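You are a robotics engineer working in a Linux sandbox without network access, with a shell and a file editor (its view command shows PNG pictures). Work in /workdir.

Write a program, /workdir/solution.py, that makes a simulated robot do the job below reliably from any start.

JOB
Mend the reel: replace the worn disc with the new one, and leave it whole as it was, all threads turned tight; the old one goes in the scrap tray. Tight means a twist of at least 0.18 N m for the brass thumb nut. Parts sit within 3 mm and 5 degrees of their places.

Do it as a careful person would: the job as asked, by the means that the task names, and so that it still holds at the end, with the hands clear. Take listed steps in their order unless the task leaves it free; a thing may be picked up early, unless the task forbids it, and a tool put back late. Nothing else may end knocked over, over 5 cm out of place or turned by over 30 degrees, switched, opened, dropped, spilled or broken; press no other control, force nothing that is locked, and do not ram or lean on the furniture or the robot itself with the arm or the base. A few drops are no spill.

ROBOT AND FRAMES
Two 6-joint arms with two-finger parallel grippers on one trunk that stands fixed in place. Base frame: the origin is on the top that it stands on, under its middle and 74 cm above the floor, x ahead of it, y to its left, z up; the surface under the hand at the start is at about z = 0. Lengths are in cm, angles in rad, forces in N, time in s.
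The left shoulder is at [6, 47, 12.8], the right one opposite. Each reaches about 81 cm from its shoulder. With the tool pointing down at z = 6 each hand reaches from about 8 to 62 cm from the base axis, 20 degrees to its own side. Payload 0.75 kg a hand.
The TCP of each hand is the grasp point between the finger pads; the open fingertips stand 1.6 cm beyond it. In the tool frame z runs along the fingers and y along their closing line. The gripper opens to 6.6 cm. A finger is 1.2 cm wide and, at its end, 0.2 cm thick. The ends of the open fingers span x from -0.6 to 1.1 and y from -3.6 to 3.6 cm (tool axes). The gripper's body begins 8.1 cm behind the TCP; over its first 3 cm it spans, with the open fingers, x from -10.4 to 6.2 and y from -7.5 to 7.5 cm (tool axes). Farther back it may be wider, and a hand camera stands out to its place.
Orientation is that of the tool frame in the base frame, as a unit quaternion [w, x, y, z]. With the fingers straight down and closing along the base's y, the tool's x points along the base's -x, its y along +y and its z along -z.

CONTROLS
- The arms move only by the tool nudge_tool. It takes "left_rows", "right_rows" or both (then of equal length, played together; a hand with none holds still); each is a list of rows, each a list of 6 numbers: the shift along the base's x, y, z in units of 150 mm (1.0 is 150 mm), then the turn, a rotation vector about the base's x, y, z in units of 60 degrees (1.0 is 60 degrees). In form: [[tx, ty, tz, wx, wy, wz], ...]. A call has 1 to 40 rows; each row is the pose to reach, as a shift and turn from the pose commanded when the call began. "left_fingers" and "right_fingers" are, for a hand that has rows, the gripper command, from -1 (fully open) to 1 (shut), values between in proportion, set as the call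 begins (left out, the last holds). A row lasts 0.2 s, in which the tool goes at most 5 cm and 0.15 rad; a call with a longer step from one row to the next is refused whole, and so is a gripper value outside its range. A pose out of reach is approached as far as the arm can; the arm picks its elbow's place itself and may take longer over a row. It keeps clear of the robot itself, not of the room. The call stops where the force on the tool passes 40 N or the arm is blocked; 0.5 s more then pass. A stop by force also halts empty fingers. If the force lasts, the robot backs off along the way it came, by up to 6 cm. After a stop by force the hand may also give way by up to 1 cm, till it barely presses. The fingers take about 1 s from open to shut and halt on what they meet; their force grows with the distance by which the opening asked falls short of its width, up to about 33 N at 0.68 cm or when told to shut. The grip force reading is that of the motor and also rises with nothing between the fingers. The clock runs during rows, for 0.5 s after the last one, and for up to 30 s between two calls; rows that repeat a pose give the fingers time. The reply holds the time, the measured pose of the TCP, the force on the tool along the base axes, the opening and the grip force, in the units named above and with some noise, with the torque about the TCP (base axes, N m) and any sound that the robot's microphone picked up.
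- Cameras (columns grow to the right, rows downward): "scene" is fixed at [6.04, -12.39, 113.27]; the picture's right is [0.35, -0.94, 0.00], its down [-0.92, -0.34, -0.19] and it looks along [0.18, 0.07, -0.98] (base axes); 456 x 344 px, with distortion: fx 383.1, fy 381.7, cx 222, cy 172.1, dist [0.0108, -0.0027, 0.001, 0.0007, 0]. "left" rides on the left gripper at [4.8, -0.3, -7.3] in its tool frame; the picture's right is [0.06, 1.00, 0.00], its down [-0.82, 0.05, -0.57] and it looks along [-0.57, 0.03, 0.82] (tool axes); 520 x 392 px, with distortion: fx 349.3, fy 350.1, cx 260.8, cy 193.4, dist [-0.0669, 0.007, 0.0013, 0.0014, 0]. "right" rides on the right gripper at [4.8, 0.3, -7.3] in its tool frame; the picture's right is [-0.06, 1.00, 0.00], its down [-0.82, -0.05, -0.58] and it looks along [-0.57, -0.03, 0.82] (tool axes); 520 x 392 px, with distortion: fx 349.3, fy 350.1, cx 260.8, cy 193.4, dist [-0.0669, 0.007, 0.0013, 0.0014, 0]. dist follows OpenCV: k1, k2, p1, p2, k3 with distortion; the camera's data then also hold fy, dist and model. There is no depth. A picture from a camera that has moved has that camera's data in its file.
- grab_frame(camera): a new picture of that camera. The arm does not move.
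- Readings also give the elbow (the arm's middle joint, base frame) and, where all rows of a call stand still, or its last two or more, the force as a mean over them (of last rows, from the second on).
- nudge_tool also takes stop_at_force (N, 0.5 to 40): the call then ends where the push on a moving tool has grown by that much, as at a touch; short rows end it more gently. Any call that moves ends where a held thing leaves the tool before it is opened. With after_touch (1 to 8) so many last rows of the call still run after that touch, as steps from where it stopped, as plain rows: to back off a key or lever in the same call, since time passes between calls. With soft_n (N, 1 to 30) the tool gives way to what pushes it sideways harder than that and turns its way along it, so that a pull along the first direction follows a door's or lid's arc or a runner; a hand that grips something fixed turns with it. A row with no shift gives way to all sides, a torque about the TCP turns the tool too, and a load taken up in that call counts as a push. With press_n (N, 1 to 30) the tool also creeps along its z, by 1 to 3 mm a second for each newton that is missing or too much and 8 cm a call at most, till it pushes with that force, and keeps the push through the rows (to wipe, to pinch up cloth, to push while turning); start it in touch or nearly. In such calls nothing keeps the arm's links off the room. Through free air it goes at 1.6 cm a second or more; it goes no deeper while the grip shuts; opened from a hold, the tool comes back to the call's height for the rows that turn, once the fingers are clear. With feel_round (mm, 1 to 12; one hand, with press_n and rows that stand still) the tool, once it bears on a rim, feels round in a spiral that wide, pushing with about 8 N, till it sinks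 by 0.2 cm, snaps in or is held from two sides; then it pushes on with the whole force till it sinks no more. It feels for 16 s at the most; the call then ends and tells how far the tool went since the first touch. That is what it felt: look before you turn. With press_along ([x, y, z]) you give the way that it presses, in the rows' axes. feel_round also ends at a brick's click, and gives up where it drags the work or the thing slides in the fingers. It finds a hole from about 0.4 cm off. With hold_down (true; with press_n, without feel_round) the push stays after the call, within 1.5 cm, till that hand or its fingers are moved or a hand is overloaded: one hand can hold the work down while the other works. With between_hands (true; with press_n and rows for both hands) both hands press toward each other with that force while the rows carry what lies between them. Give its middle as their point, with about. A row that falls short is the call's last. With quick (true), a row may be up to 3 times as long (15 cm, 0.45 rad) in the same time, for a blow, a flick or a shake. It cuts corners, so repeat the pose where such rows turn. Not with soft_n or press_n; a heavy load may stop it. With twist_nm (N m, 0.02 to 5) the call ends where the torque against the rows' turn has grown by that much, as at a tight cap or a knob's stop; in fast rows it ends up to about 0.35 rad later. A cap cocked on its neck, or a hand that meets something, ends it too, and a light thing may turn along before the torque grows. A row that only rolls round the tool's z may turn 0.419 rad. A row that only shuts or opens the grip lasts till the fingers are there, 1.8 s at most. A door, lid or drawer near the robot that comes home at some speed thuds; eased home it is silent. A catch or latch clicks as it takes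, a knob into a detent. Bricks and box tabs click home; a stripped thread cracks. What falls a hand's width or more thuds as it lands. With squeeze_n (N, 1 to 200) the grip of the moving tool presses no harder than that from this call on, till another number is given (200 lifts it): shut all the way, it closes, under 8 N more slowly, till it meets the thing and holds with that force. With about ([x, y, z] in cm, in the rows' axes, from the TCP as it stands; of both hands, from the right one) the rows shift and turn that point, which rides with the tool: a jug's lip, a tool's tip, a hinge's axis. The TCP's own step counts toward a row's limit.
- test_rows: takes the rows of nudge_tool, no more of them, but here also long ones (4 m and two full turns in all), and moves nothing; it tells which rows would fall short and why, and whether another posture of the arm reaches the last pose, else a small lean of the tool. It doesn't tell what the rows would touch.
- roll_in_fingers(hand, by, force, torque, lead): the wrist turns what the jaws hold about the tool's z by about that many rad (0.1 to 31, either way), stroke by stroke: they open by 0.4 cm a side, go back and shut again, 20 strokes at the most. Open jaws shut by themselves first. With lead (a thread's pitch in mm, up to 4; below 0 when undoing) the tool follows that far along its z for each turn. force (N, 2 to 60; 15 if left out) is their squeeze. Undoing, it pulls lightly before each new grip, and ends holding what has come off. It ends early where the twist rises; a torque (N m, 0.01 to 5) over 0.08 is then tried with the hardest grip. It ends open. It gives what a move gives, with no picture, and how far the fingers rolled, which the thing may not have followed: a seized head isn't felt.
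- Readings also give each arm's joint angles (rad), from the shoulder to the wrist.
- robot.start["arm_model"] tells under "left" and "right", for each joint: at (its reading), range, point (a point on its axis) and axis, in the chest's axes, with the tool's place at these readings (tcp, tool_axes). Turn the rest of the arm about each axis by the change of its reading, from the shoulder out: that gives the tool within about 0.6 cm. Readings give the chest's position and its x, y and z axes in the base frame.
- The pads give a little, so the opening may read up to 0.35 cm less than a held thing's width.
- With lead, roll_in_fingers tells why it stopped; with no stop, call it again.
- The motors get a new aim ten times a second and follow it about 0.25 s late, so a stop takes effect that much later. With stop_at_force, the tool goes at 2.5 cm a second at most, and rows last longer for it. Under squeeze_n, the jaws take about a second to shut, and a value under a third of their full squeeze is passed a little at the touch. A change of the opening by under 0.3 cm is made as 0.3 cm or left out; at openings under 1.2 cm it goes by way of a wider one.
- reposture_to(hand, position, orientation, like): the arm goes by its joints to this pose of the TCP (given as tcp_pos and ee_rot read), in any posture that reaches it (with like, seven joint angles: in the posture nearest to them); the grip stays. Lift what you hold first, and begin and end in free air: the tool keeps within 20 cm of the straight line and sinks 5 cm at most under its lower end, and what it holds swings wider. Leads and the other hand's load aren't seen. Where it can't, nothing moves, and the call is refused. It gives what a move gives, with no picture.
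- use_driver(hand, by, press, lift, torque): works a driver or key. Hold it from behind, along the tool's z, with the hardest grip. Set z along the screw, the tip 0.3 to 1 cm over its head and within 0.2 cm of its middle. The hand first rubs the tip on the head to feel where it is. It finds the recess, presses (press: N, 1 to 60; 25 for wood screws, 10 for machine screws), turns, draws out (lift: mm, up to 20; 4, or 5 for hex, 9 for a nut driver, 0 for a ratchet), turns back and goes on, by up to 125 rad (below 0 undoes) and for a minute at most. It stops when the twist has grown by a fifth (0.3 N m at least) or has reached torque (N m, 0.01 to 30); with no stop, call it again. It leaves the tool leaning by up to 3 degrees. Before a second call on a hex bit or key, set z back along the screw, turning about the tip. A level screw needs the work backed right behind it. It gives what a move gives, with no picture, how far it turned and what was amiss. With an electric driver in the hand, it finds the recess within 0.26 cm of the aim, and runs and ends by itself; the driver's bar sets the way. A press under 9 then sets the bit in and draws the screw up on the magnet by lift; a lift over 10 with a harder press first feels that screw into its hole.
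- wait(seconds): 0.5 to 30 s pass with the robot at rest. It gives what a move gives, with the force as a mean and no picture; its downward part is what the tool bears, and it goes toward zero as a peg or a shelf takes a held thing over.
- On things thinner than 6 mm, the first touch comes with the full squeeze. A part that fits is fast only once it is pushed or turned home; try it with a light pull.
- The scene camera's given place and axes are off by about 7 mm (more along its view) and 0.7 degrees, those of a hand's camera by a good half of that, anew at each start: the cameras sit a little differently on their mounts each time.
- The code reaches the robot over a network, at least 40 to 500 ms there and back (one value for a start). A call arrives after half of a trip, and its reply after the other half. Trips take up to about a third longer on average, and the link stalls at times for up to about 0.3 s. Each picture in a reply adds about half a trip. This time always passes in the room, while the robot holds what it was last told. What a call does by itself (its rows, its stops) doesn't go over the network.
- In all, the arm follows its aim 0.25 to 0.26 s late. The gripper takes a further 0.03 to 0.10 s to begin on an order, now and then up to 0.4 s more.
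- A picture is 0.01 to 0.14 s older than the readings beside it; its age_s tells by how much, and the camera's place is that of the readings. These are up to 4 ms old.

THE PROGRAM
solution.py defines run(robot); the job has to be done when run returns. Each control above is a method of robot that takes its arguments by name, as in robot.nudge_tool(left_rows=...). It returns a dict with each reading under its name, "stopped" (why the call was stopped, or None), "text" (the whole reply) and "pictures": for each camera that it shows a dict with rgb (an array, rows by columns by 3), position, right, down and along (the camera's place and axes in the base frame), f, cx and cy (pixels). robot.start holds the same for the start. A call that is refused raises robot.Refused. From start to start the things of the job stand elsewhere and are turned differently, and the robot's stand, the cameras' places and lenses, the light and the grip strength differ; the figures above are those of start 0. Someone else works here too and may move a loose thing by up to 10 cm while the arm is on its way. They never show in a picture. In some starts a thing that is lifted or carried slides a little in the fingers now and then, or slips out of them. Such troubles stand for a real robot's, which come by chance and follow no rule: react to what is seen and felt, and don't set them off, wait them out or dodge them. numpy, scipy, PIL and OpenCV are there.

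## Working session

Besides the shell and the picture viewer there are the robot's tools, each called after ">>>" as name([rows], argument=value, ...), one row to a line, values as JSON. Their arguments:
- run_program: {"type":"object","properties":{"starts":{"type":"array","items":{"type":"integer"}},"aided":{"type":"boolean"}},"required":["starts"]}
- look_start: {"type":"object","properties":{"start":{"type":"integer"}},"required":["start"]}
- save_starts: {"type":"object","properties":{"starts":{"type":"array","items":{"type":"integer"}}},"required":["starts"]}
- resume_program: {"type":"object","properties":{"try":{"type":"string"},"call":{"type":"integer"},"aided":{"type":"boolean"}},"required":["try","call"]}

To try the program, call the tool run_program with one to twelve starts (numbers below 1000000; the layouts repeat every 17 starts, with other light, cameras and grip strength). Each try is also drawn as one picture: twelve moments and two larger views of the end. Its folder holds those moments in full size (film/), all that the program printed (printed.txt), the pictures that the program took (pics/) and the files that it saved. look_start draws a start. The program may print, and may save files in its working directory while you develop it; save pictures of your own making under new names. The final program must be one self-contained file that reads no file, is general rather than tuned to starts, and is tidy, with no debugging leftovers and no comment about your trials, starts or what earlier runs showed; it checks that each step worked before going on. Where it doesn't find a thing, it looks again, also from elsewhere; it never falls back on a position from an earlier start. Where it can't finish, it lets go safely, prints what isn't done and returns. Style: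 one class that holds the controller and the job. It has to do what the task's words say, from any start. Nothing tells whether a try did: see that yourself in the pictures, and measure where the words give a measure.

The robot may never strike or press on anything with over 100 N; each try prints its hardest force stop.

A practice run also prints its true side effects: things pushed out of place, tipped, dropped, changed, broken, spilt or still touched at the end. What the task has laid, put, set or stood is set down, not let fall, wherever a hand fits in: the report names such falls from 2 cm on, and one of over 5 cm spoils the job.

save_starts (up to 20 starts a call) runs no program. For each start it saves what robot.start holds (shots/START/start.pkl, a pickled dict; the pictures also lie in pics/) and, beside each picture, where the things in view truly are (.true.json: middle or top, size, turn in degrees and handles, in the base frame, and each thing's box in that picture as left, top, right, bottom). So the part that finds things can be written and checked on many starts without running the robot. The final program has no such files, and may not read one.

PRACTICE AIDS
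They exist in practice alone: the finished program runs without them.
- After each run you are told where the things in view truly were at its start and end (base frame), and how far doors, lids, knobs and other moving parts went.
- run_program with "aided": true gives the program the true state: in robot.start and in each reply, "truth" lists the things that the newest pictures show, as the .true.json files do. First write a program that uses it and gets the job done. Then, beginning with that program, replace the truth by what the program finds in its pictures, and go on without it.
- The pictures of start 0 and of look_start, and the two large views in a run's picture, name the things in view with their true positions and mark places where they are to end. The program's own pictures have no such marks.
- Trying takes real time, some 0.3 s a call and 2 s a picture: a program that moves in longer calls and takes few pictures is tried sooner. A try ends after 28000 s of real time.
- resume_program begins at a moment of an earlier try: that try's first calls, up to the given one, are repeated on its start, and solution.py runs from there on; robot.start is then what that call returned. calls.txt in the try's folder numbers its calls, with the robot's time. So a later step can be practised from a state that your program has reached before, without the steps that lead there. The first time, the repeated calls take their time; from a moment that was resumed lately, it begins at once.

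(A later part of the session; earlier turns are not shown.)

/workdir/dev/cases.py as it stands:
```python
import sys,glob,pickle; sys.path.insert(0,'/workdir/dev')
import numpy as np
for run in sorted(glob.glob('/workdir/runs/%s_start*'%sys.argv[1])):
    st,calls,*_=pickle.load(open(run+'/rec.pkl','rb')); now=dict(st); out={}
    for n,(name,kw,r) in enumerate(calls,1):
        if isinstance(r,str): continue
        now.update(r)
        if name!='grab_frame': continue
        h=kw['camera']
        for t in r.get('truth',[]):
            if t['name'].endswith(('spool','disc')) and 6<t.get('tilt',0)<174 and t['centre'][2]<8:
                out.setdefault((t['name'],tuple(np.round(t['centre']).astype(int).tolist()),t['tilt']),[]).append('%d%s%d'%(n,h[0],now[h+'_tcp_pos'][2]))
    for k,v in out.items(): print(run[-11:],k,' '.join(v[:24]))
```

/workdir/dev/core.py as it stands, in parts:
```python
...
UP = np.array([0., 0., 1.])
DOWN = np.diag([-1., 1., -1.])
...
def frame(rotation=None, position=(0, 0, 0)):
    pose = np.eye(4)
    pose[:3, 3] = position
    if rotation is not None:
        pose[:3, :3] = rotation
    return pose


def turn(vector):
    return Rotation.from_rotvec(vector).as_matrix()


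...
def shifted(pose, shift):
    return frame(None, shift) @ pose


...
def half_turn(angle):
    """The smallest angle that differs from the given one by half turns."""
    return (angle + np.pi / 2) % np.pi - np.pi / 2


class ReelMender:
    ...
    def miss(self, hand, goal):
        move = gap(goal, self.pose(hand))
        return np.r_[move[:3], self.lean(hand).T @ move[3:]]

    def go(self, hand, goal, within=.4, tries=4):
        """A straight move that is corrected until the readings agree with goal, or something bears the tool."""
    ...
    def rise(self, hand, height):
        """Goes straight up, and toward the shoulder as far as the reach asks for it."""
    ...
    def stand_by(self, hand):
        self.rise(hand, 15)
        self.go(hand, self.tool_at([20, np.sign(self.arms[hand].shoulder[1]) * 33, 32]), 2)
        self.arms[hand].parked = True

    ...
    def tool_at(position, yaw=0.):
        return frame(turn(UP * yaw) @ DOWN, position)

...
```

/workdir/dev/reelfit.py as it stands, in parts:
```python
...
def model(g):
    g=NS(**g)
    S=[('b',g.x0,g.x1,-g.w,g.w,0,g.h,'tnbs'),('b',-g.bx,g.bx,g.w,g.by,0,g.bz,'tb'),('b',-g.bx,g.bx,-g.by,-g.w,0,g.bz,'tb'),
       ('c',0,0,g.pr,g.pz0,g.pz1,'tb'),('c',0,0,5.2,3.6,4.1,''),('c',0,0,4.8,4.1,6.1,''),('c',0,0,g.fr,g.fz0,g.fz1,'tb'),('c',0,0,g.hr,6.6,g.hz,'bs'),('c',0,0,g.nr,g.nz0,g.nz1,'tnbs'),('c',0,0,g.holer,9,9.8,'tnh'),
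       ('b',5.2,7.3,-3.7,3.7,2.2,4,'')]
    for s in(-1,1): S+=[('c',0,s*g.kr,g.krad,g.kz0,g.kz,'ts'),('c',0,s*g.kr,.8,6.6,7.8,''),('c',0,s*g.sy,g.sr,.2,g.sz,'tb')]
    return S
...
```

>>> run_program(starts=[210,8,9,10,11,12,13,14,15,16,211,26], aided=true)

```text
start 210: the program ran to its end; ended at 1018 s after 514 calls; force stops 0; side effects: none; picture: runs/028_start210/film.png
truly, at the start (base frame, cm): new disc middle [36.2, -4.7, 2.7], turned -91.0 degrees; walnut spool middle [28.0, -27.0, 6.1], turned -90.0 degrees; brass thumb nut middle [28.0, -27.0, 8.9], turned -90.0 degrees; scrap top [21.7, 21.6, 0.4], turned -117.0 degrees; spares block middle [36.2, -4.7, 1.6], turned -91.0 degrees; scrap tray middle [21.7, 21.6, 1.4], turned -117.0 degrees; reel leaflet middle [51.6, -40.6, 13.3], turned -87.0 degrees
truly, at the end (base frame, cm): new disc middle [27.9, -27.0, 4.3], turned -90.0 degrees; walnut spool middle [27.9, -27.0, 6.1], turned -90.0 degrees; brass thumb nut middle [28.0, -27.0, 8.9], turned -56.0 degrees; worn disc middle [22.3, 22.5, 0.9], turned -119.0 degrees; scrap top [21.9, 22.0, 0.4], turned -118.0 degrees; scrap tray middle [21.9, 22.0, 1.4], turned -118.0 degrees; reel leaflet middle [51.6, -40.6, 13.3], turned -87.0 degrees
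The reel is mended.

start 8: the program ran to its end; ended at 743 s after 451 calls; force stops 0; side effects: none; picture: runs/028_start8/film.png
truly, at the start (base frame, cm): new disc middle [27.2, -1.1, 2.7], turned -104.0 degrees; walnut spool middle [28.0, -37.0, 6.1], turned -90.0 degrees; brass thumb nut middle [28.0, -37.0, 8.9], turned -90.0 degrees; scrap top [28.7, -18.6, 0.4], turned 8.0 degrees; reel leaflet middle [50.7, -57.3, 13.3], turned -88.0 degrees; scrap tray middle [28.7, -18.6, 1.4], turned 8.0 degrees
truly, at the end (base frame, cm): walnut spool middle [27.9, -37.1, 6.1], turned -91.0 degrees; brass thumb nut middle [28.0, -37.0, 8.9], turned -58.0 degrees; worn disc middle [28.6, -18.5, 0.9], turned -126.0 degrees; scrap top [28.7, -18.6, 0.4], turned 8.0 degrees; scrap tray middle [28.7, -18.6, 1.4], turned 8.0 degrees; reel leaflet middle [50.7, -57.3, 13.3], turned -88.0 degrees
The reel is mended.

start 9: the program ran to its end; ended at 969 s after 504 calls; force stops 0; side effects: none; picture: runs/028_start9/film.png
truly, at the start (base frame, cm): new disc middle [10.8, 1.8, 2.7], turned -78.0 degrees; walnut spool middle [13.0, -27.0, 6.1], turned -90.0 degrees; brass thumb nut middle [13.0, -27.0, 8.9], turned -90.0 degrees; scrap top [23.4, 16.7, 0.4], turned -126.0 degrees; reel leaflet middle [46.5, -38.5, 13.3], turned -80.0 degrees; spool of line middle [56.5, 40.0, 3.0], turned 0.0 degrees; reel grease can middle [58.5, 50.0, 2.5], turned -14.0 degrees; scrap tray middle [23.4, 16.7, 1.4], turned -126.0 degrees
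truly, at the end (base frame, cm): walnut spool middle [13.0, -27.0, 6.1], turned -89.0 degrees; brass thumb nut middle [13.0, -27.0, 8.9], turned -101.0 degrees; worn disc middle [24.0, 16.6, 0.9], turned -124.0 degrees; scrap top [23.2, 16.5, 0.4], turned -126.0 degrees; reel leaflet middle [46.5, -38.5, 13.3], turned -80.0 degrees; scrap tray middle [23.2, 16.5, 1.4], turned -126.0 degrees
The reel is mended.

start 10: the program ran to its end; ended at 1331 s after 821 calls; force stops 0; side effects: none; picture: runs/028_start10/film.png
truly, at the start (base frame, cm): new disc middle [29.2, 0.5, 2.7], turned -107.0 degrees; walnut spool middle [23.0, -22.0, 6.1], turned -90.0 degrees; brass thumb nut middle [23.0, -22.0, 8.9], turned -90.0 degrees; scrap top [9.6, 21.2, 0.4], turned -92.0 degrees; spares block middle [29.2, 0.5, 1.6], turned -107.0 degrees; reel leaflet middle [52.5, -37.9, 13.3], turned -74.0 degrees; scrap tray middle [9.6, 21.2, 1.4], turned -92.0 degrees
truly, at the end (base frame, cm): new disc middle [22.9, -22.0, 4.3], turned -106.0 degrees; walnut spool middle [22.9, -22.1, 6.1], turned -89.0 degrees; brass thumb nut middle [23.0, -22.0, 8.9], turned -72.0 degrees; worn disc middle [9.4, 21.3, 0.9], turned -85.0 degrees; scrap top [9.6, 21.2, 0.4], turned -92.0 degrees; scrap tray middle [9.6, 21.2, 1.4], turned -92.0 degrees; reel leaflet middle [52.5, -37.9, 13.3], turned -74.0 degrees
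Setback: the nut slipped out of the fingers
Setback: the spool slipped out of the fingers
The reel is mended.

start 11: the program ran to its end; ended at 809 s after 511 calls; force stops 0; side effects: none; picture: runs/028_start11/film.png
truly, at the start (base frame, cm): new disc middle [14.7, -14.4, 2.7], turned -124.0 degrees; walnut spool middle [28.0, -37.0, 6.1], turned -90.0 degrees; brass thumb nut middle [28.0, -37.0, 8.9], turned -90.0 degrees; scrap top [26.6, 11.8, 0.4], turned -82.0 degrees; reel leaflet middle [59.1, -35.2, 13.3], turned -100.0 degrees; spares block middle [14.7, -14.4, 1.6], turned -124.0 degrees; reel grease can middle [73.5, 40.0, 2.5], turned -14.0 degrees; spool of line middle [71.5, 30.0, 3.0], turned 0.0 degrees
truly, at the end (base frame, cm): walnut spool middle [28.0, -37.1, 6.1], turned -88.0 degrees; brass thumb nut middle [28.0, -37.0, 8.9], turned -49.0 degrees; worn disc middle [27.0, 12.4, 0.9], turned -81.0 degrees; scrap top [26.5, 12.3, 0.4], turned -82.0 degrees; spares block middle [14.7, -14.2, 1.6], turned -124.0 degrees; scrap tray middle [26.5, 12.3, 1.4], turned -82.0 degrees
The reel is mended.

start 12: the program ran to its end; ended at 1051 s after 564 calls; force stops 0; side effects: none; picture: runs/028_start12/film.png
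truly, at the start (base frame, cm): new disc middle [28.9, 9.5, 2.7], turned -94.0 degrees; walnut spool middle [28.0, -27.0, 6.1], turned -90.0 degrees; brass thumb nut middle [28.0, -27.0, 8.9], turned -90.0 degrees; scrap top [32.0, 22.2, 0.4], turned -112.0 degrees; spares block middle [28.9, 9.5, 1.6], turned -94.0 degrees; scrap tray middle [32.0, 22.2, 1.4], turned -112.0 degrees; reel leaflet middle [63.4, -32.4, 13.3], turned -93.0 degrees
truly, at the end (base frame, cm): new disc middle [27.9, -27.0, 4.3], turned -94.0 degrees; walnut spool middle [27.9, -27.1, 6.1], turned -89.0 degrees; brass thumb nut middle [28.0, -27.0, 8.9], turned -60.0 degrees; worn disc middle [31.6, 21.9, 0.9], turned -113.0 degrees; scrap top [31.8, 21.8, 0.4], turned -112.0 degrees; scrap tray middle [31.8, 21.8, 1.4], turned -112.0 degrees; spares block middle [28.8, 9.7, 1.6], turned -94.0 degrees
Setback: the scrap tray was not where it had been
The reel is mended.

start 13: the program ran to its end; ended at 866 s after 478 calls; force stops 0; side effects: none; picture: runs/028_start13/film.png
truly, at the start (base frame, cm): new disc middle [15.3, -5.2, 2.7], turned -125.0 degrees; walnut spool middle [28.0, -27.0, 6.1], turned -90.0 degrees; brass thumb nut middle [28.0, -27.0, 8.9], turned -90.0 degrees; scrap top [30.3, -8.6, 0.4], turned -48.0 degrees; reel leaflet middle [62.0, -37.1, 13.3], turned -110.0 degrees
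truly, at the end (base frame, cm): walnut spool middle [27.9, -27.1, 6.1], turned -90.0 degrees; brass thumb nut middle [28.0, -27.0, 8.9], turned -58.0 degrees; worn disc middle [30.0, -8.3, 0.9], turned -54.0 degrees; scrap top [30.2, -8.5, 0.4], turned -48.0 degrees; scrap tray middle [30.2, -8.5, 1.4], turned -48.0 degrees; spares block middle [15.3, -5.2, 1.6], turned -125.0 degrees
The reel is mended.

start 14: the program ran to its end; ended at 980 s after 624 calls; force stops 0; side effects: none; picture: runs/028_start14/film.png
truly, at the start (base frame, cm): new disc middle [23.5, -14.4, 2.7], turned -96.0 degrees; walnut spool middle [28.0, -37.0, 6.1], turned -90.0 degrees; brass thumb nut middle [28.0, -37.0, 8.9], turned -90.0 degrees; scrap top [22.1, 11.6, 0.4], turned -74.0 degrees; reel leaflet middle [52.7, -41.0, 13.3], turned -103.0 degrees; spares block middle [23.5, -14.4, 1.6], turned -96.0 degrees
truly, at the end (base frame, cm): walnut spool middle [28.0, -37.1, 6.1], turned -90.0 degrees; brass thumb nut middle [28.0, -37.0, 8.9], turned -153.0 degrees; worn disc middle [22.2, 11.7, 0.9], turned -71.0 degrees; scrap top [22.1, 11.6, 0.4], turned -74.0 degrees; spares block middle [23.5, -14.5, 1.6], turned -96.0 degrees; scrap tray middle [22.1, 11.6, 1.4], turned -74.0 degrees; reel leaflet middle [52.7, -41.0, 13.3], turned -103.0 degrees
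Setback: the nut slipped out of the fingers
Setback: the worn disc was not where it had been
Setback: the spool slipped out of the fingers
The reel is mended.

start 15: the program ran to its end; ended at 689 s after 461 calls; force stops 0; side effects: none; picture: runs/028_start15/film.png
truly, at the start (base frame, cm): new disc middle [28.2, -0.8, 2.7], turned -94.0 degrees; walnut spool middle [23.0, -32.0, 6.1], turned -90.0 degrees; brass thumb nut middle [23.0, -32.0, 8.9], turned -90.0 degrees; scrap top [21.5, -12.8, 0.4], turned 161.0 degrees; reel leaflet middle [55.0, -34.9, 13.3], turned -70.0 degrees; scrap tray middle [21.5, -12.8, 1.4], turned 161.0 degrees
truly, at the end (base frame, cm): walnut spool middle [23.0, -32.0, 6.1], turned -89.0 degrees; worn disc middle [21.4, -13.1, 0.9], turned -45.0 degrees; scrap top [21.5, -12.8, 0.4], turned 161.0 degrees; scrap tray middle [21.5, -12.8, 1.4], turned 161.0 degrees; reel leaflet middle [55.0, -34.9, 13.3], turned -70.0 degrees; spares block middle [28.1, -1.1, 1.6], turned -94.0 degrees
Setback: the nut slipped out of the fingers
Setback: the right hand did not get to [-0. -6. 12.]
Setback: the right hand did not get to [ 0. -6. 11.]
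Setback: the right hand did not get to [ 0. -6. 11.]
Setback: the right hand did not get to [ 0. -6. 12.]
Setback: the right hand did not get to [ 0. -6. 12.]
Setback: the right hand did not get to [ 0. -6. 11.]
Setback: the right hand did not get to [ 0. -6. 11.]
Setback: the right hand did not get to [ 0. -6. 11.]
Setback: the right hand did not get to [ 0. -6. 11.]
Not done: the nut is not tight; the nut is not in its place

start 16: the program ran to its end; ended at 1032 s after 602 calls; force stops 0; side effects: none; picture: runs/028_start16/film.png
truly, at the start (base frame, cm): new disc middle [15.7, 0.5, 2.7], turned -55.0 degrees; walnut spool middle [13.0, -22.0, 6.1], turned -90.0 degrees; brass thumb nut middle [13.0, -22.0, 8.9], turned -90.0 degrees; reel leaflet middle [33.5, -36.9, 13.3], turned -98.0 degrees; spool of line middle [56.5, 45.0, 3.0], turned 0.0 degrees; reel grease can middle [58.5, 55.0, 2.5], turned -14.0 degrees
truly, at the end (base frame, cm): walnut spool middle [13.0, -22.1, 6.1], turned -89.0 degrees; brass thumb nut middle [13.0, -22.0, 8.9], turned -134.0 degrees; worn disc middle [-0.2, 22.4, 0.9], turned -102.0 degrees; reel leaflet middle [33.5, -36.9, 13.3], turned -98.0 degrees; scrap tray middle [-0.3, 22.4, 1.4], turned -111.0 degrees
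Setback: the worn disc was not where it had been
Setback: the spool slipped out of the fingers
The reel is mended.

start 211: the program ran to its end; ended at 898 s after 477 calls; force stops 0; side effects: none; picture: runs/028_start211/film.png
truly, at the start (base frame, cm): new disc middle [12.0, -10.9, 2.7], turned -123.0 degrees; walnut spool middle [23.0, -32.0, 6.1], turned -90.0 degrees; brass thumb nut middle [23.0, -32.0, 8.9], turned -90.0 degrees; scrap top [28.1, -15.2, 0.4], turned -115.0 degrees; reel leaflet middle [51.6, -39.2, 13.3], turned -78.0 degrees; scrap tray middle [28.1, -15.2, 1.4], turned -115.0 degrees; spares block middle [12.0, -10.9, 1.6], turned -123.0 degrees
truly, at the end (base frame, cm): walnut spool middle [22.9, -32.0, 6.1], turned -91.0 degrees; brass thumb nut middle [23.0, -32.0, 8.9], turned -77.0 degrees; worn disc middle [28.5, -14.8, 0.9], turned -108.0 degrees; scrap top [28.3, -14.8, 0.4], turned -115.0 degrees; scrap tray middle [28.3, -14.8, 1.4], turned -115.0 degrees; spares block middle [12.0, -10.9, 1.6], turned -123.0 degrees; reel leaflet middle [51.6, -39.2, 13.3], turned -78.0 degrees
Setback: the spool was not where it had been
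The reel is mended.

start 26: the program ran to its end; ended at 1086 s after 605 calls; force stops 0; side effects: none; picture: runs/028_start26/film.png
truly, at the start (base frame, cm): new disc middle [10.8, 1.8, 2.7], turned -78.0 degrees; walnut spool middle [13.0, -27.0, 6.1], turned -90.0 degrees; brass thumb nut middle [13.0, -27.0, 8.9], turned -90.0 degrees; scrap top [23.4, 16.7, 0.4], turned -126.0 degrees; reel leaflet middle [46.5, -38.5, 13.3], turned -80.0 degrees; spool of line middle [56.5, 40.0, 3.0], turned 0.0 degrees; reel grease can middle [58.5, 50.0, 2.5], turned -14.0 degrees; scrap tray middle [23.4, 16.7, 1.4], turned -126.0 degrees
truly, at the end (base frame, cm): walnut spool middle [12.9, -27.1, 6.1], turned -91.0 degrees; brass thumb nut middle [13.0, -27.0, 8.9], turned -95.0 degrees; worn disc middle [23.5, 16.6, 0.9], turned -121.0 degrees; scrap top [23.2, 16.4, 0.4], turned -126.0 degrees; reel leaflet middle [46.5, -38.5, 13.3], turned -80.0 degrees; scrap tray middle [23.2, 16.4, 1.4], turned -126.0 degrees
Setback: the spool slipped out of the fingers
Setback: the worn disc was not where it had been
Setback: the scrap tray is not under the hand
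The reel is mended.
```

```bash
cd /workdir && for i in 14 16 26 211 12; do echo == $i; sed 's/  */ /g; s/\[ /[/g; s/ \]/]/g' runs/028_start$i/log.txt | grep -E "fit|meas|SETB|> |spot" | grep -B7 -A3 "meas.*False\|not under" | cut -c1-150; done; echo == 15; sed 's/  */ /g; s/\[ /[/g; s/ \]/]/g' runs/028_start15/log.txt | grep -B4 -A14 -m1 "SETB" | cut -c1-170; python dev/cases.py 028
```

```text
== 14
#235 fit 2 [16.82 -5.88 5.9] yaw -3.9 z [-0.9 -0.6] m 0.99 s 1.00
#235 fit 2 [16.82 -5.88 5.89] yaw -3.9 z [-1. -0.6] m 0.98 s 1.00
#235 fit 2 [16.81 -5.88 5.91] yaw -3.9 z [-0.7 -0.5] m 0.98 s 1.00
#253 > pick left worn disc t 395.4
#253 > sight left worn disc t 395.4
#259 fit 2 [15.91 -6.53 -0.1] yaw -3.5 z [-1.9 1.8] m 0.99 s 1.00
#259 meas worn disc True [15.55 -6.18 -0.17] yaw -4 tilt 0 TRUE [16.6, -5.6, 0.5] yaw -90.0 tilt 0
#261 meas worn disc False [15.55 -6.18 -0.17] yaw -4 tilt 0 TRUE [8.9, 0.8, 0.5] yaw -91.0 tilt 0
#261 > find worn disc . t 411.0
#265 spot worn disc 0.88 [9.11 -0.18 -0.74]
#265 ! SETBACK in sight the worn disc was not where it had been
== 16
#197 fit 2 [27.12 3.05 5.98] yaw 5.5 z [0.9 -0.4] m 0.70 s 1.00
#197 fit 2 [27.17 3.05 5.88] yaw 5.5 z [-0.7 0.] m 0.75 s 1.00
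#197 fit 2 [26.97 3.07 6.21] yaw 5.4 z [4.4 -0.6] m 0.80 s 1.00
#214 > pick left worn disc t 360.7
#214 > sight left worn disc t 360.7
#223 fit 2 [26.63 3.21 -0.35] yaw 5.4 z [-3.3 -0.5] m 1.00 s 1.00
#223 meas worn disc True [26.01 3.11 -0.5] yaw 5 tilt 0 TRUE [26.4, 3.4, 0.5] yaw -88.0 tilt 0
#225 meas worn disc False [26.01 3.11 -0.5] yaw 5 tilt 0 TRUE [32.3, 11.0, 0.5] yaw -82.0 tilt 0
#225 > find worn disc . t 382.2
#229 spot worn disc 0.84 [30.7 10.3 -1.2]
#229 ! SETBACK in sight the worn disc was not where it had been
== 26
#183 fit 2 [31.09 -0.06 5.98] yaw -0.7 z [-0.6 -0.2] m 0.97 s 1.00
#183 fit 2 [31.1 -0.08 5.99] yaw -0.8 z [0.8 -2.1] m 0.83 s 1.00
#183 fit 2 [31.08 -0.06 5.99] yaw -0.7 z [-0.4 -0.] m 0.97 s 1.00
#201 > pick left worn disc t 364.3
#201 > sight left worn disc t 364.3
#210 fit 2 [32.05 -0.68 -0.17] yaw -0.4 z [-6. -1.1] m 0.95 s 1.00
#210 meas worn disc True [30.88 -0.9 -0.52] yaw -1 tilt 0 TRUE [31.0, -0.1, 0.5] yaw -90.0 tilt 0
#212 meas worn disc False [30.88 -0.9 -0.52] yaw -1 tilt 0 TRUE [26.9, 5.3, 0.5] yaw -88.0 tilt 0
#212 > find worn disc . t 387.3
#219 spot worn disc 0.78 [26.01 6.01 -1.37]
#219 ! SETBACK in sight the worn disc was not where it had been
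--
#242 meas worn disc True [26.82 4.26 -0.37] yaw 0 tilt 0 TRUE [26.9, 5.3, 0.5] yaw -88.0 tilt 0
#244 fit 2 [26.85 4.37 -0.23] yaw 0.0 z [0.1 0.2] m 0.95 s 1.00
#244 meas worn disc True [26.86 4.38 -0.23] yaw 0 tilt 0 TRUE [26.9, 5.3, 0.5] yaw -88.0 tilt 0
#268 fit 2 [20.68 16.57 4.25] yaw 34.6 z [-0.1 0.5] m 0.95 s 1.00
#268 fit 2 [20.68 16.58 4.24] yaw 34.6 z [-0.2 0.1] m 0.94 s 1.00
#268 fit 2 [20.81 16.71 4.03] yaw 34.6 z [0. -1.2] m 0.63 s 1.00
#268 fit 2 [20.68 16.57 4.25] yaw 34.6 z [-0.1 0.1] m 0.95 s 1.00
#268 ! SETBACK in scrap the scrap tray is not under the hand
#268 > free_hands t 511.1
#280 > park left t 523.4
#284 fit 2 [30.97 -0.1 6.25] yaw -0.4 z [0.4 0.7] m 0.94 s 1.00
== 211
#274 > put_on spool t 449.8
#274 > pick right spool t 449.8
#274 > sight right spool t 449.8
#279 fit 6 [22.68 4.18 -0.28] yaw -179.4 z [0.4 0.2] m 0.85 s 1.00
#279 fit 10 [22.68 4.16 -0.28] yaw 179.7 z [0.7 0.7] m 0.91 s 1.00
#279 fit 10 [22.68 4.16 -0.28] yaw -0.4 z [0.7 0.7] m 0.90 s 1.00
#279 meas spool True [22.86 4.34 -0.22] yaw 180 tilt 0 TRUE [23.4, 3.1, 2.5] yaw -95.0 tilt 0
#282 meas spool False [22.86 4.34 -0.22] yaw 180 tilt 0 TRUE [23.5, -2.3, 2.5] yaw -97.0 tilt 0
#282 > find spool . t 464.5
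#289 spot spool 0.75 [22.12 -0.02 -0.26]
#289 ! SETBACK in sight the spool was not where it had been
== 12
#130 fit 10 [24.09 -8.01 6.08] yaw -1.0 z [-1.1 0.2] m 0.89 s 0.52
#147 > scrap t 288.8
#147 > sight left scrap tray t 288.8
#152 fit 1 [31.9 20.59 -0.61] yaw 66.6 z [-0.2 0.6] m 0.56 s 0.93
#152 fit 1 [29.4 21.52 -0.43] yaw 68.6 z [0.3 -0.5] m 0.41 s 0.93
#152 fit 1 [30.9 22. -0.78] yaw 156.5 z [-1.6 -1.] m 0.48 s 0.90
#152 fit 1 [30.33 20.11 -0.62] yaw 158.8 z [0.3 -0.1] m 0.56 s 0.94
#152 meas scrap tray False [30.03 18.83 0.] yaw -0 tilt 0 TRUE [32.0, 22.2, 1.4] yaw -112.0 tilt 0
#152 > find scrap tray . t 300.4
#152 spot scrap tray 0.95 [31.47 21.4 0.]
#152 ! SETBACK in sight the scrap tray was not where it had been
== 15
#357 slide r [6.93 -23.04 4.34] left 0.00 F [-0.8, -1.1, -3.8] TRUE [7.1, -22.8, 2.9] yaw -59.0 tilt 1
 ~ -1,-43,-186/-4 1,-25,-144/-3 7,-14,-94/-4 8,-7,-47/-3 6,-5,5/-4
#357 > thread nut t 540.1
#358 ! nudge_tool ['heard: thud', 'stopped in row 9 (right hand): the held thing left the tool; the commanded pose is now the measured one']
#358 ! SETBACK in thread the nut slipped out of the fingers
#358 > free_hands t 542.3
#360 > find nut t 546.8
#361 go r [17. -30. 32.] n 1 miss [0.04 -0.28 0. 0.94 -1.03 0.61]
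#362 spot nut 0.93 [2.73 -6.27 0.06]
#362 > sight right nut t 549.9
#367 go r [-0.27 -6.27 12.6] n 4 miss [-0.91 1.66 -0.65 -0.42 -0.3 -0.24]
#371 ! SETBACK in sight the right hand did not get to [-0. -6. 12.]
#371 > free_hands t 562.3
#371 > find nut t 562.3
#372 go r [17. -9. 32.] n 1 miss [0.16 -0.53 -0.48 0.44 -0.72 0.86]
#373 spot nut 0.96 [3.1 -6.49 -0.32]
#373 > sight right nut t 565.6
#378 go r [0.1 -6.49 12.6] n 4 miss [-1. 0.41 -1.46 -0.94 -1.33 -1.05]
#382 ! SETBACK in sight the right hand did not get to [0. -6. 11.]
```

View /workdir/runs/028_start15/film.png

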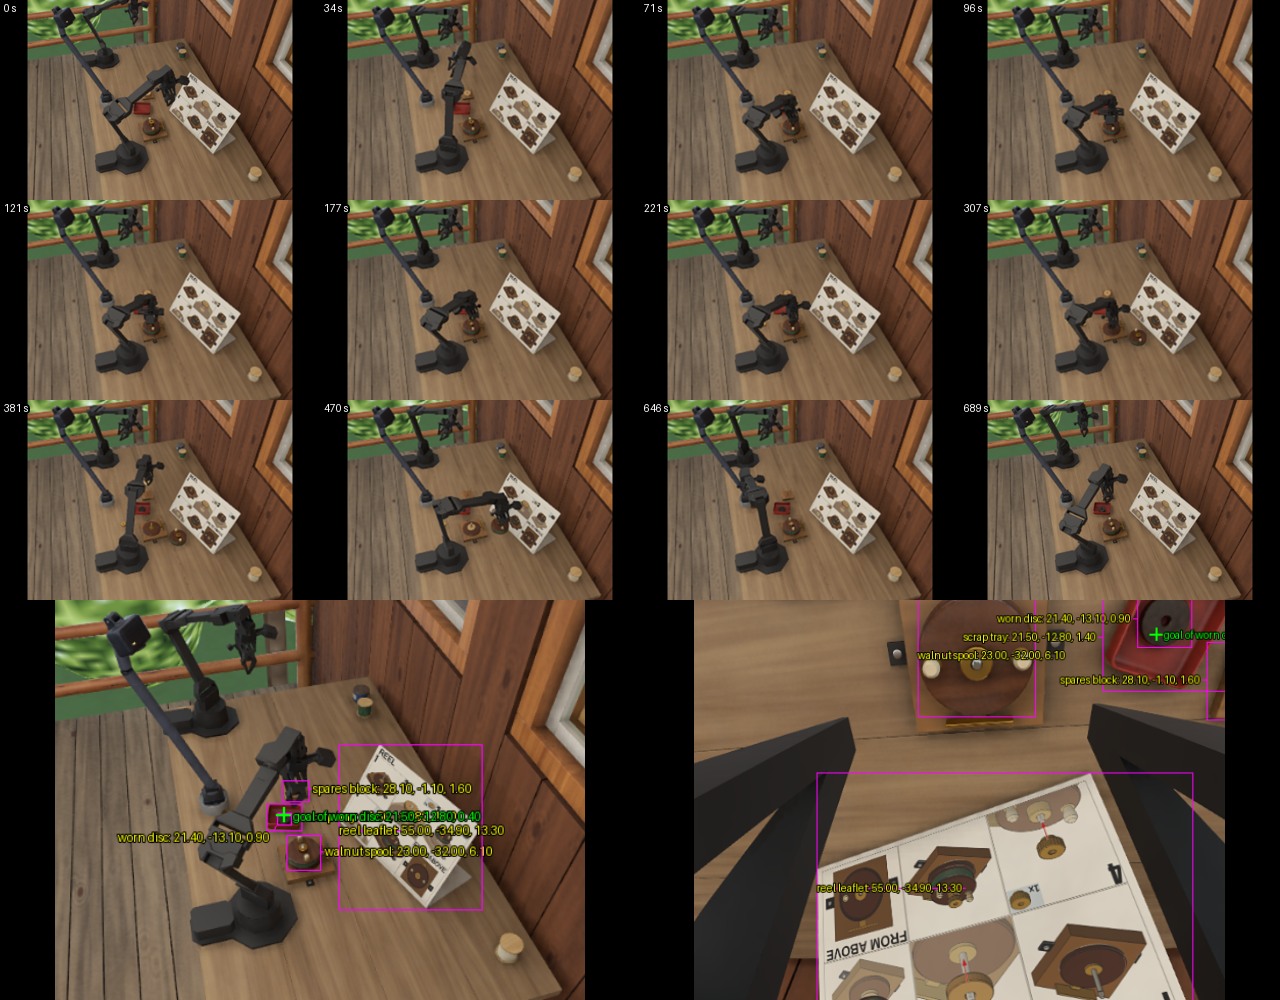

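```bash
cd /workdir && cat > dev/e13.py <<'E'
def script(m):
    hand='right'
    m.rise('right',33); m.rise('left',33); m.stand_by('left')
    shown=set()
    def ok(goal, via=8):
        rows=[]
        for g in (shifted(goal, UP*via), goal):
            d=m.miss(hand,g); rows.append((d/np.repeat([15,np.radians(60)],3)).tolist())
        try: r=m.robot.test_rows(right_rows=rows)
        except m.robot.Refused as e: return 'R'
        t=r['text']; key=''.join(c for c in t if c.isalpha())[:70]
        if key not in shown and len(shown)<7: shown.add(key); print(repr(t[:420]), [k for k in r if k not in m.now])
        return '#' if 'short' in t and 'no row' not in t.lower() else '.'
    def stance(p,c,a):
        away=np.r_[(p-c)[:2],0]; return turn(np.cross(UP,away)/norm(away)*a), np.arctan2(away[1],away[0])
    m.go(hand,m.tool_at([16,-16,20]),1)
    for name,c,xs,ys in (('mast',np.zeros(3),(9,6,3,0,-3),(-1,-3,-5,-7,-9,-11)),('shoulder',np.array([6,-47.,0]),(20,16,12,6,0),(-28,-31,-34,-37,-40))):
        if name=='shoulder': m.go(hand,m.tool_at([22,-28,20]),1)
        for x in xs:
            line=''
            for mode in range(4):
                for y in ys:
                    p=np.array([x+.01,y,2.]); R,yaw=stance(p,c,(0,0,.3,.55)[mode])
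                    line+=ok(frame(R@turn(UP*(half_turn(yaw) if mode else 0))@DOWN,p))
                line+='  '
            print(name,'%3d'%x,line)
    m.go(hand,m.tool_at([25,-25,20]),1)
    for x in (50,42,34,26,18):
        line=''
        for lean,radial in ((-1.2,0),(-1.2,1),(-.8,0)):
            for y in (10,0,-10,-20,-30,-40):
                line+=ok(frame(turn(UP*radial*np.arctan2(y+47,x-6))@turn([0,lean,0])@DOWN,[x,y,5.2]))
            line+='  '
        print('flip',x,line)
    print(m.arms[hand].model['range'])
E
cat dev/core.py dev/hooks.py dev/e13.py > solution.py
```

```text
(no output)
```

>>> run_program(starts=[15], aided=true)

```text
start 15: the program ran to its end; ended at 79 s after 314 calls; force stops 0; side effects: none; picture: runs/029_start15/film.png
truly, at the start (base frame, cm): new disc middle [28.2, -0.8, 2.7], turned -94.0 degrees; walnut spool middle [23.0, -32.0, 6.1], turned -90.0 degrees; brass thumb nut middle [23.0, -32.0, 8.9], turned -90.0 degrees; scrap top [21.5, -12.8, 0.4], turned 161.0 degrees; reel leaflet middle [55.0, -34.9, 13.3], turned -70.0 degrees; scrap tray middle [21.5, -12.8, 1.4], turned 161.0 degrees
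truly, at the end (base frame, cm): walnut spool middle [23.0, -32.0, 6.1], turned -90.0 degrees; brass thumb nut middle [23.0, -32.0, 8.9], turned -90.0 degrees; scrap top [21.5, -12.8, 0.4], turned 161.0 degrees; scrap tray middle [21.5, -12.8, 1.4], turned 161.0 degrees; spares block middle [28.2, -0.8, 1.6], turned -94.0 degrees; reel leaflet middle [55.0, -34.9, 13.3], turned -70.0 degrees
'every row is in reach' ['every row is in reach']
mast   9 ......  ......  ......  ......  
"right hand would fall short: row 2 (row 2: the arm would meet the robot's body; short by 5.5 cm and 0.0 rad; no clear posture reaches the last pose from here; it does with the tool turned by [-0.192, 0.192, 0.0] rad about the base axes)" ['right hand would fall short']
mast   6 ####..  ###...  ......  #.....  
mast   3 #####.  ####..  ###...  ###...  
'right hand would fall short: row 1, 2 (row 1: joint 6 at its end (1 is at the shoulder); short by 2.7 cm and 0.175 rad; no clear posture reaches the last pose from here)' ['right hand would fall short']
mast   0 #####.  ######  ######  ######  
mast  -3 #####.  ######  #####.  ###...  
shoulder  20 .....  .....  .....  .....  
shoulder  16 ..###  ....#  ....#  ....#  
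shoulder  12 ..###  ...##  ...##  ...##  
shoulder   6 .####  ..###  ...##  ...##  
shoulder   0 .####  #####  #####  #####  
"right hand would fall short: row 2 (row 2: the arm can't take that pose from this posture; short by 6.6 cm and 0.0 rad; another posture of the arm reaches the last pose)" ['right hand would fall short']
'right hand would fall short: row 1, 2 (row 1: the arm is stretched; short by 7.2 cm and 0.122 rad; no clear posture reaches the last pose from here)' ['right hand would fall short']
flip 50 #.....  ######  #.....  
flip 42 ......  ######  #.....  
flip 34 ......  ######  ......  
flip 26 .....#  ######  ......  
flip 18 ##..##  ######  .....#  
[[-3.05433, 3.05433], [-1.81514, 1.22173], [0.0, 0.0], [0.03491, 3.10669], [-3.05433, 3.05433], [-1.8326, 2.19911], [-3.05433, 3.05433]]
```

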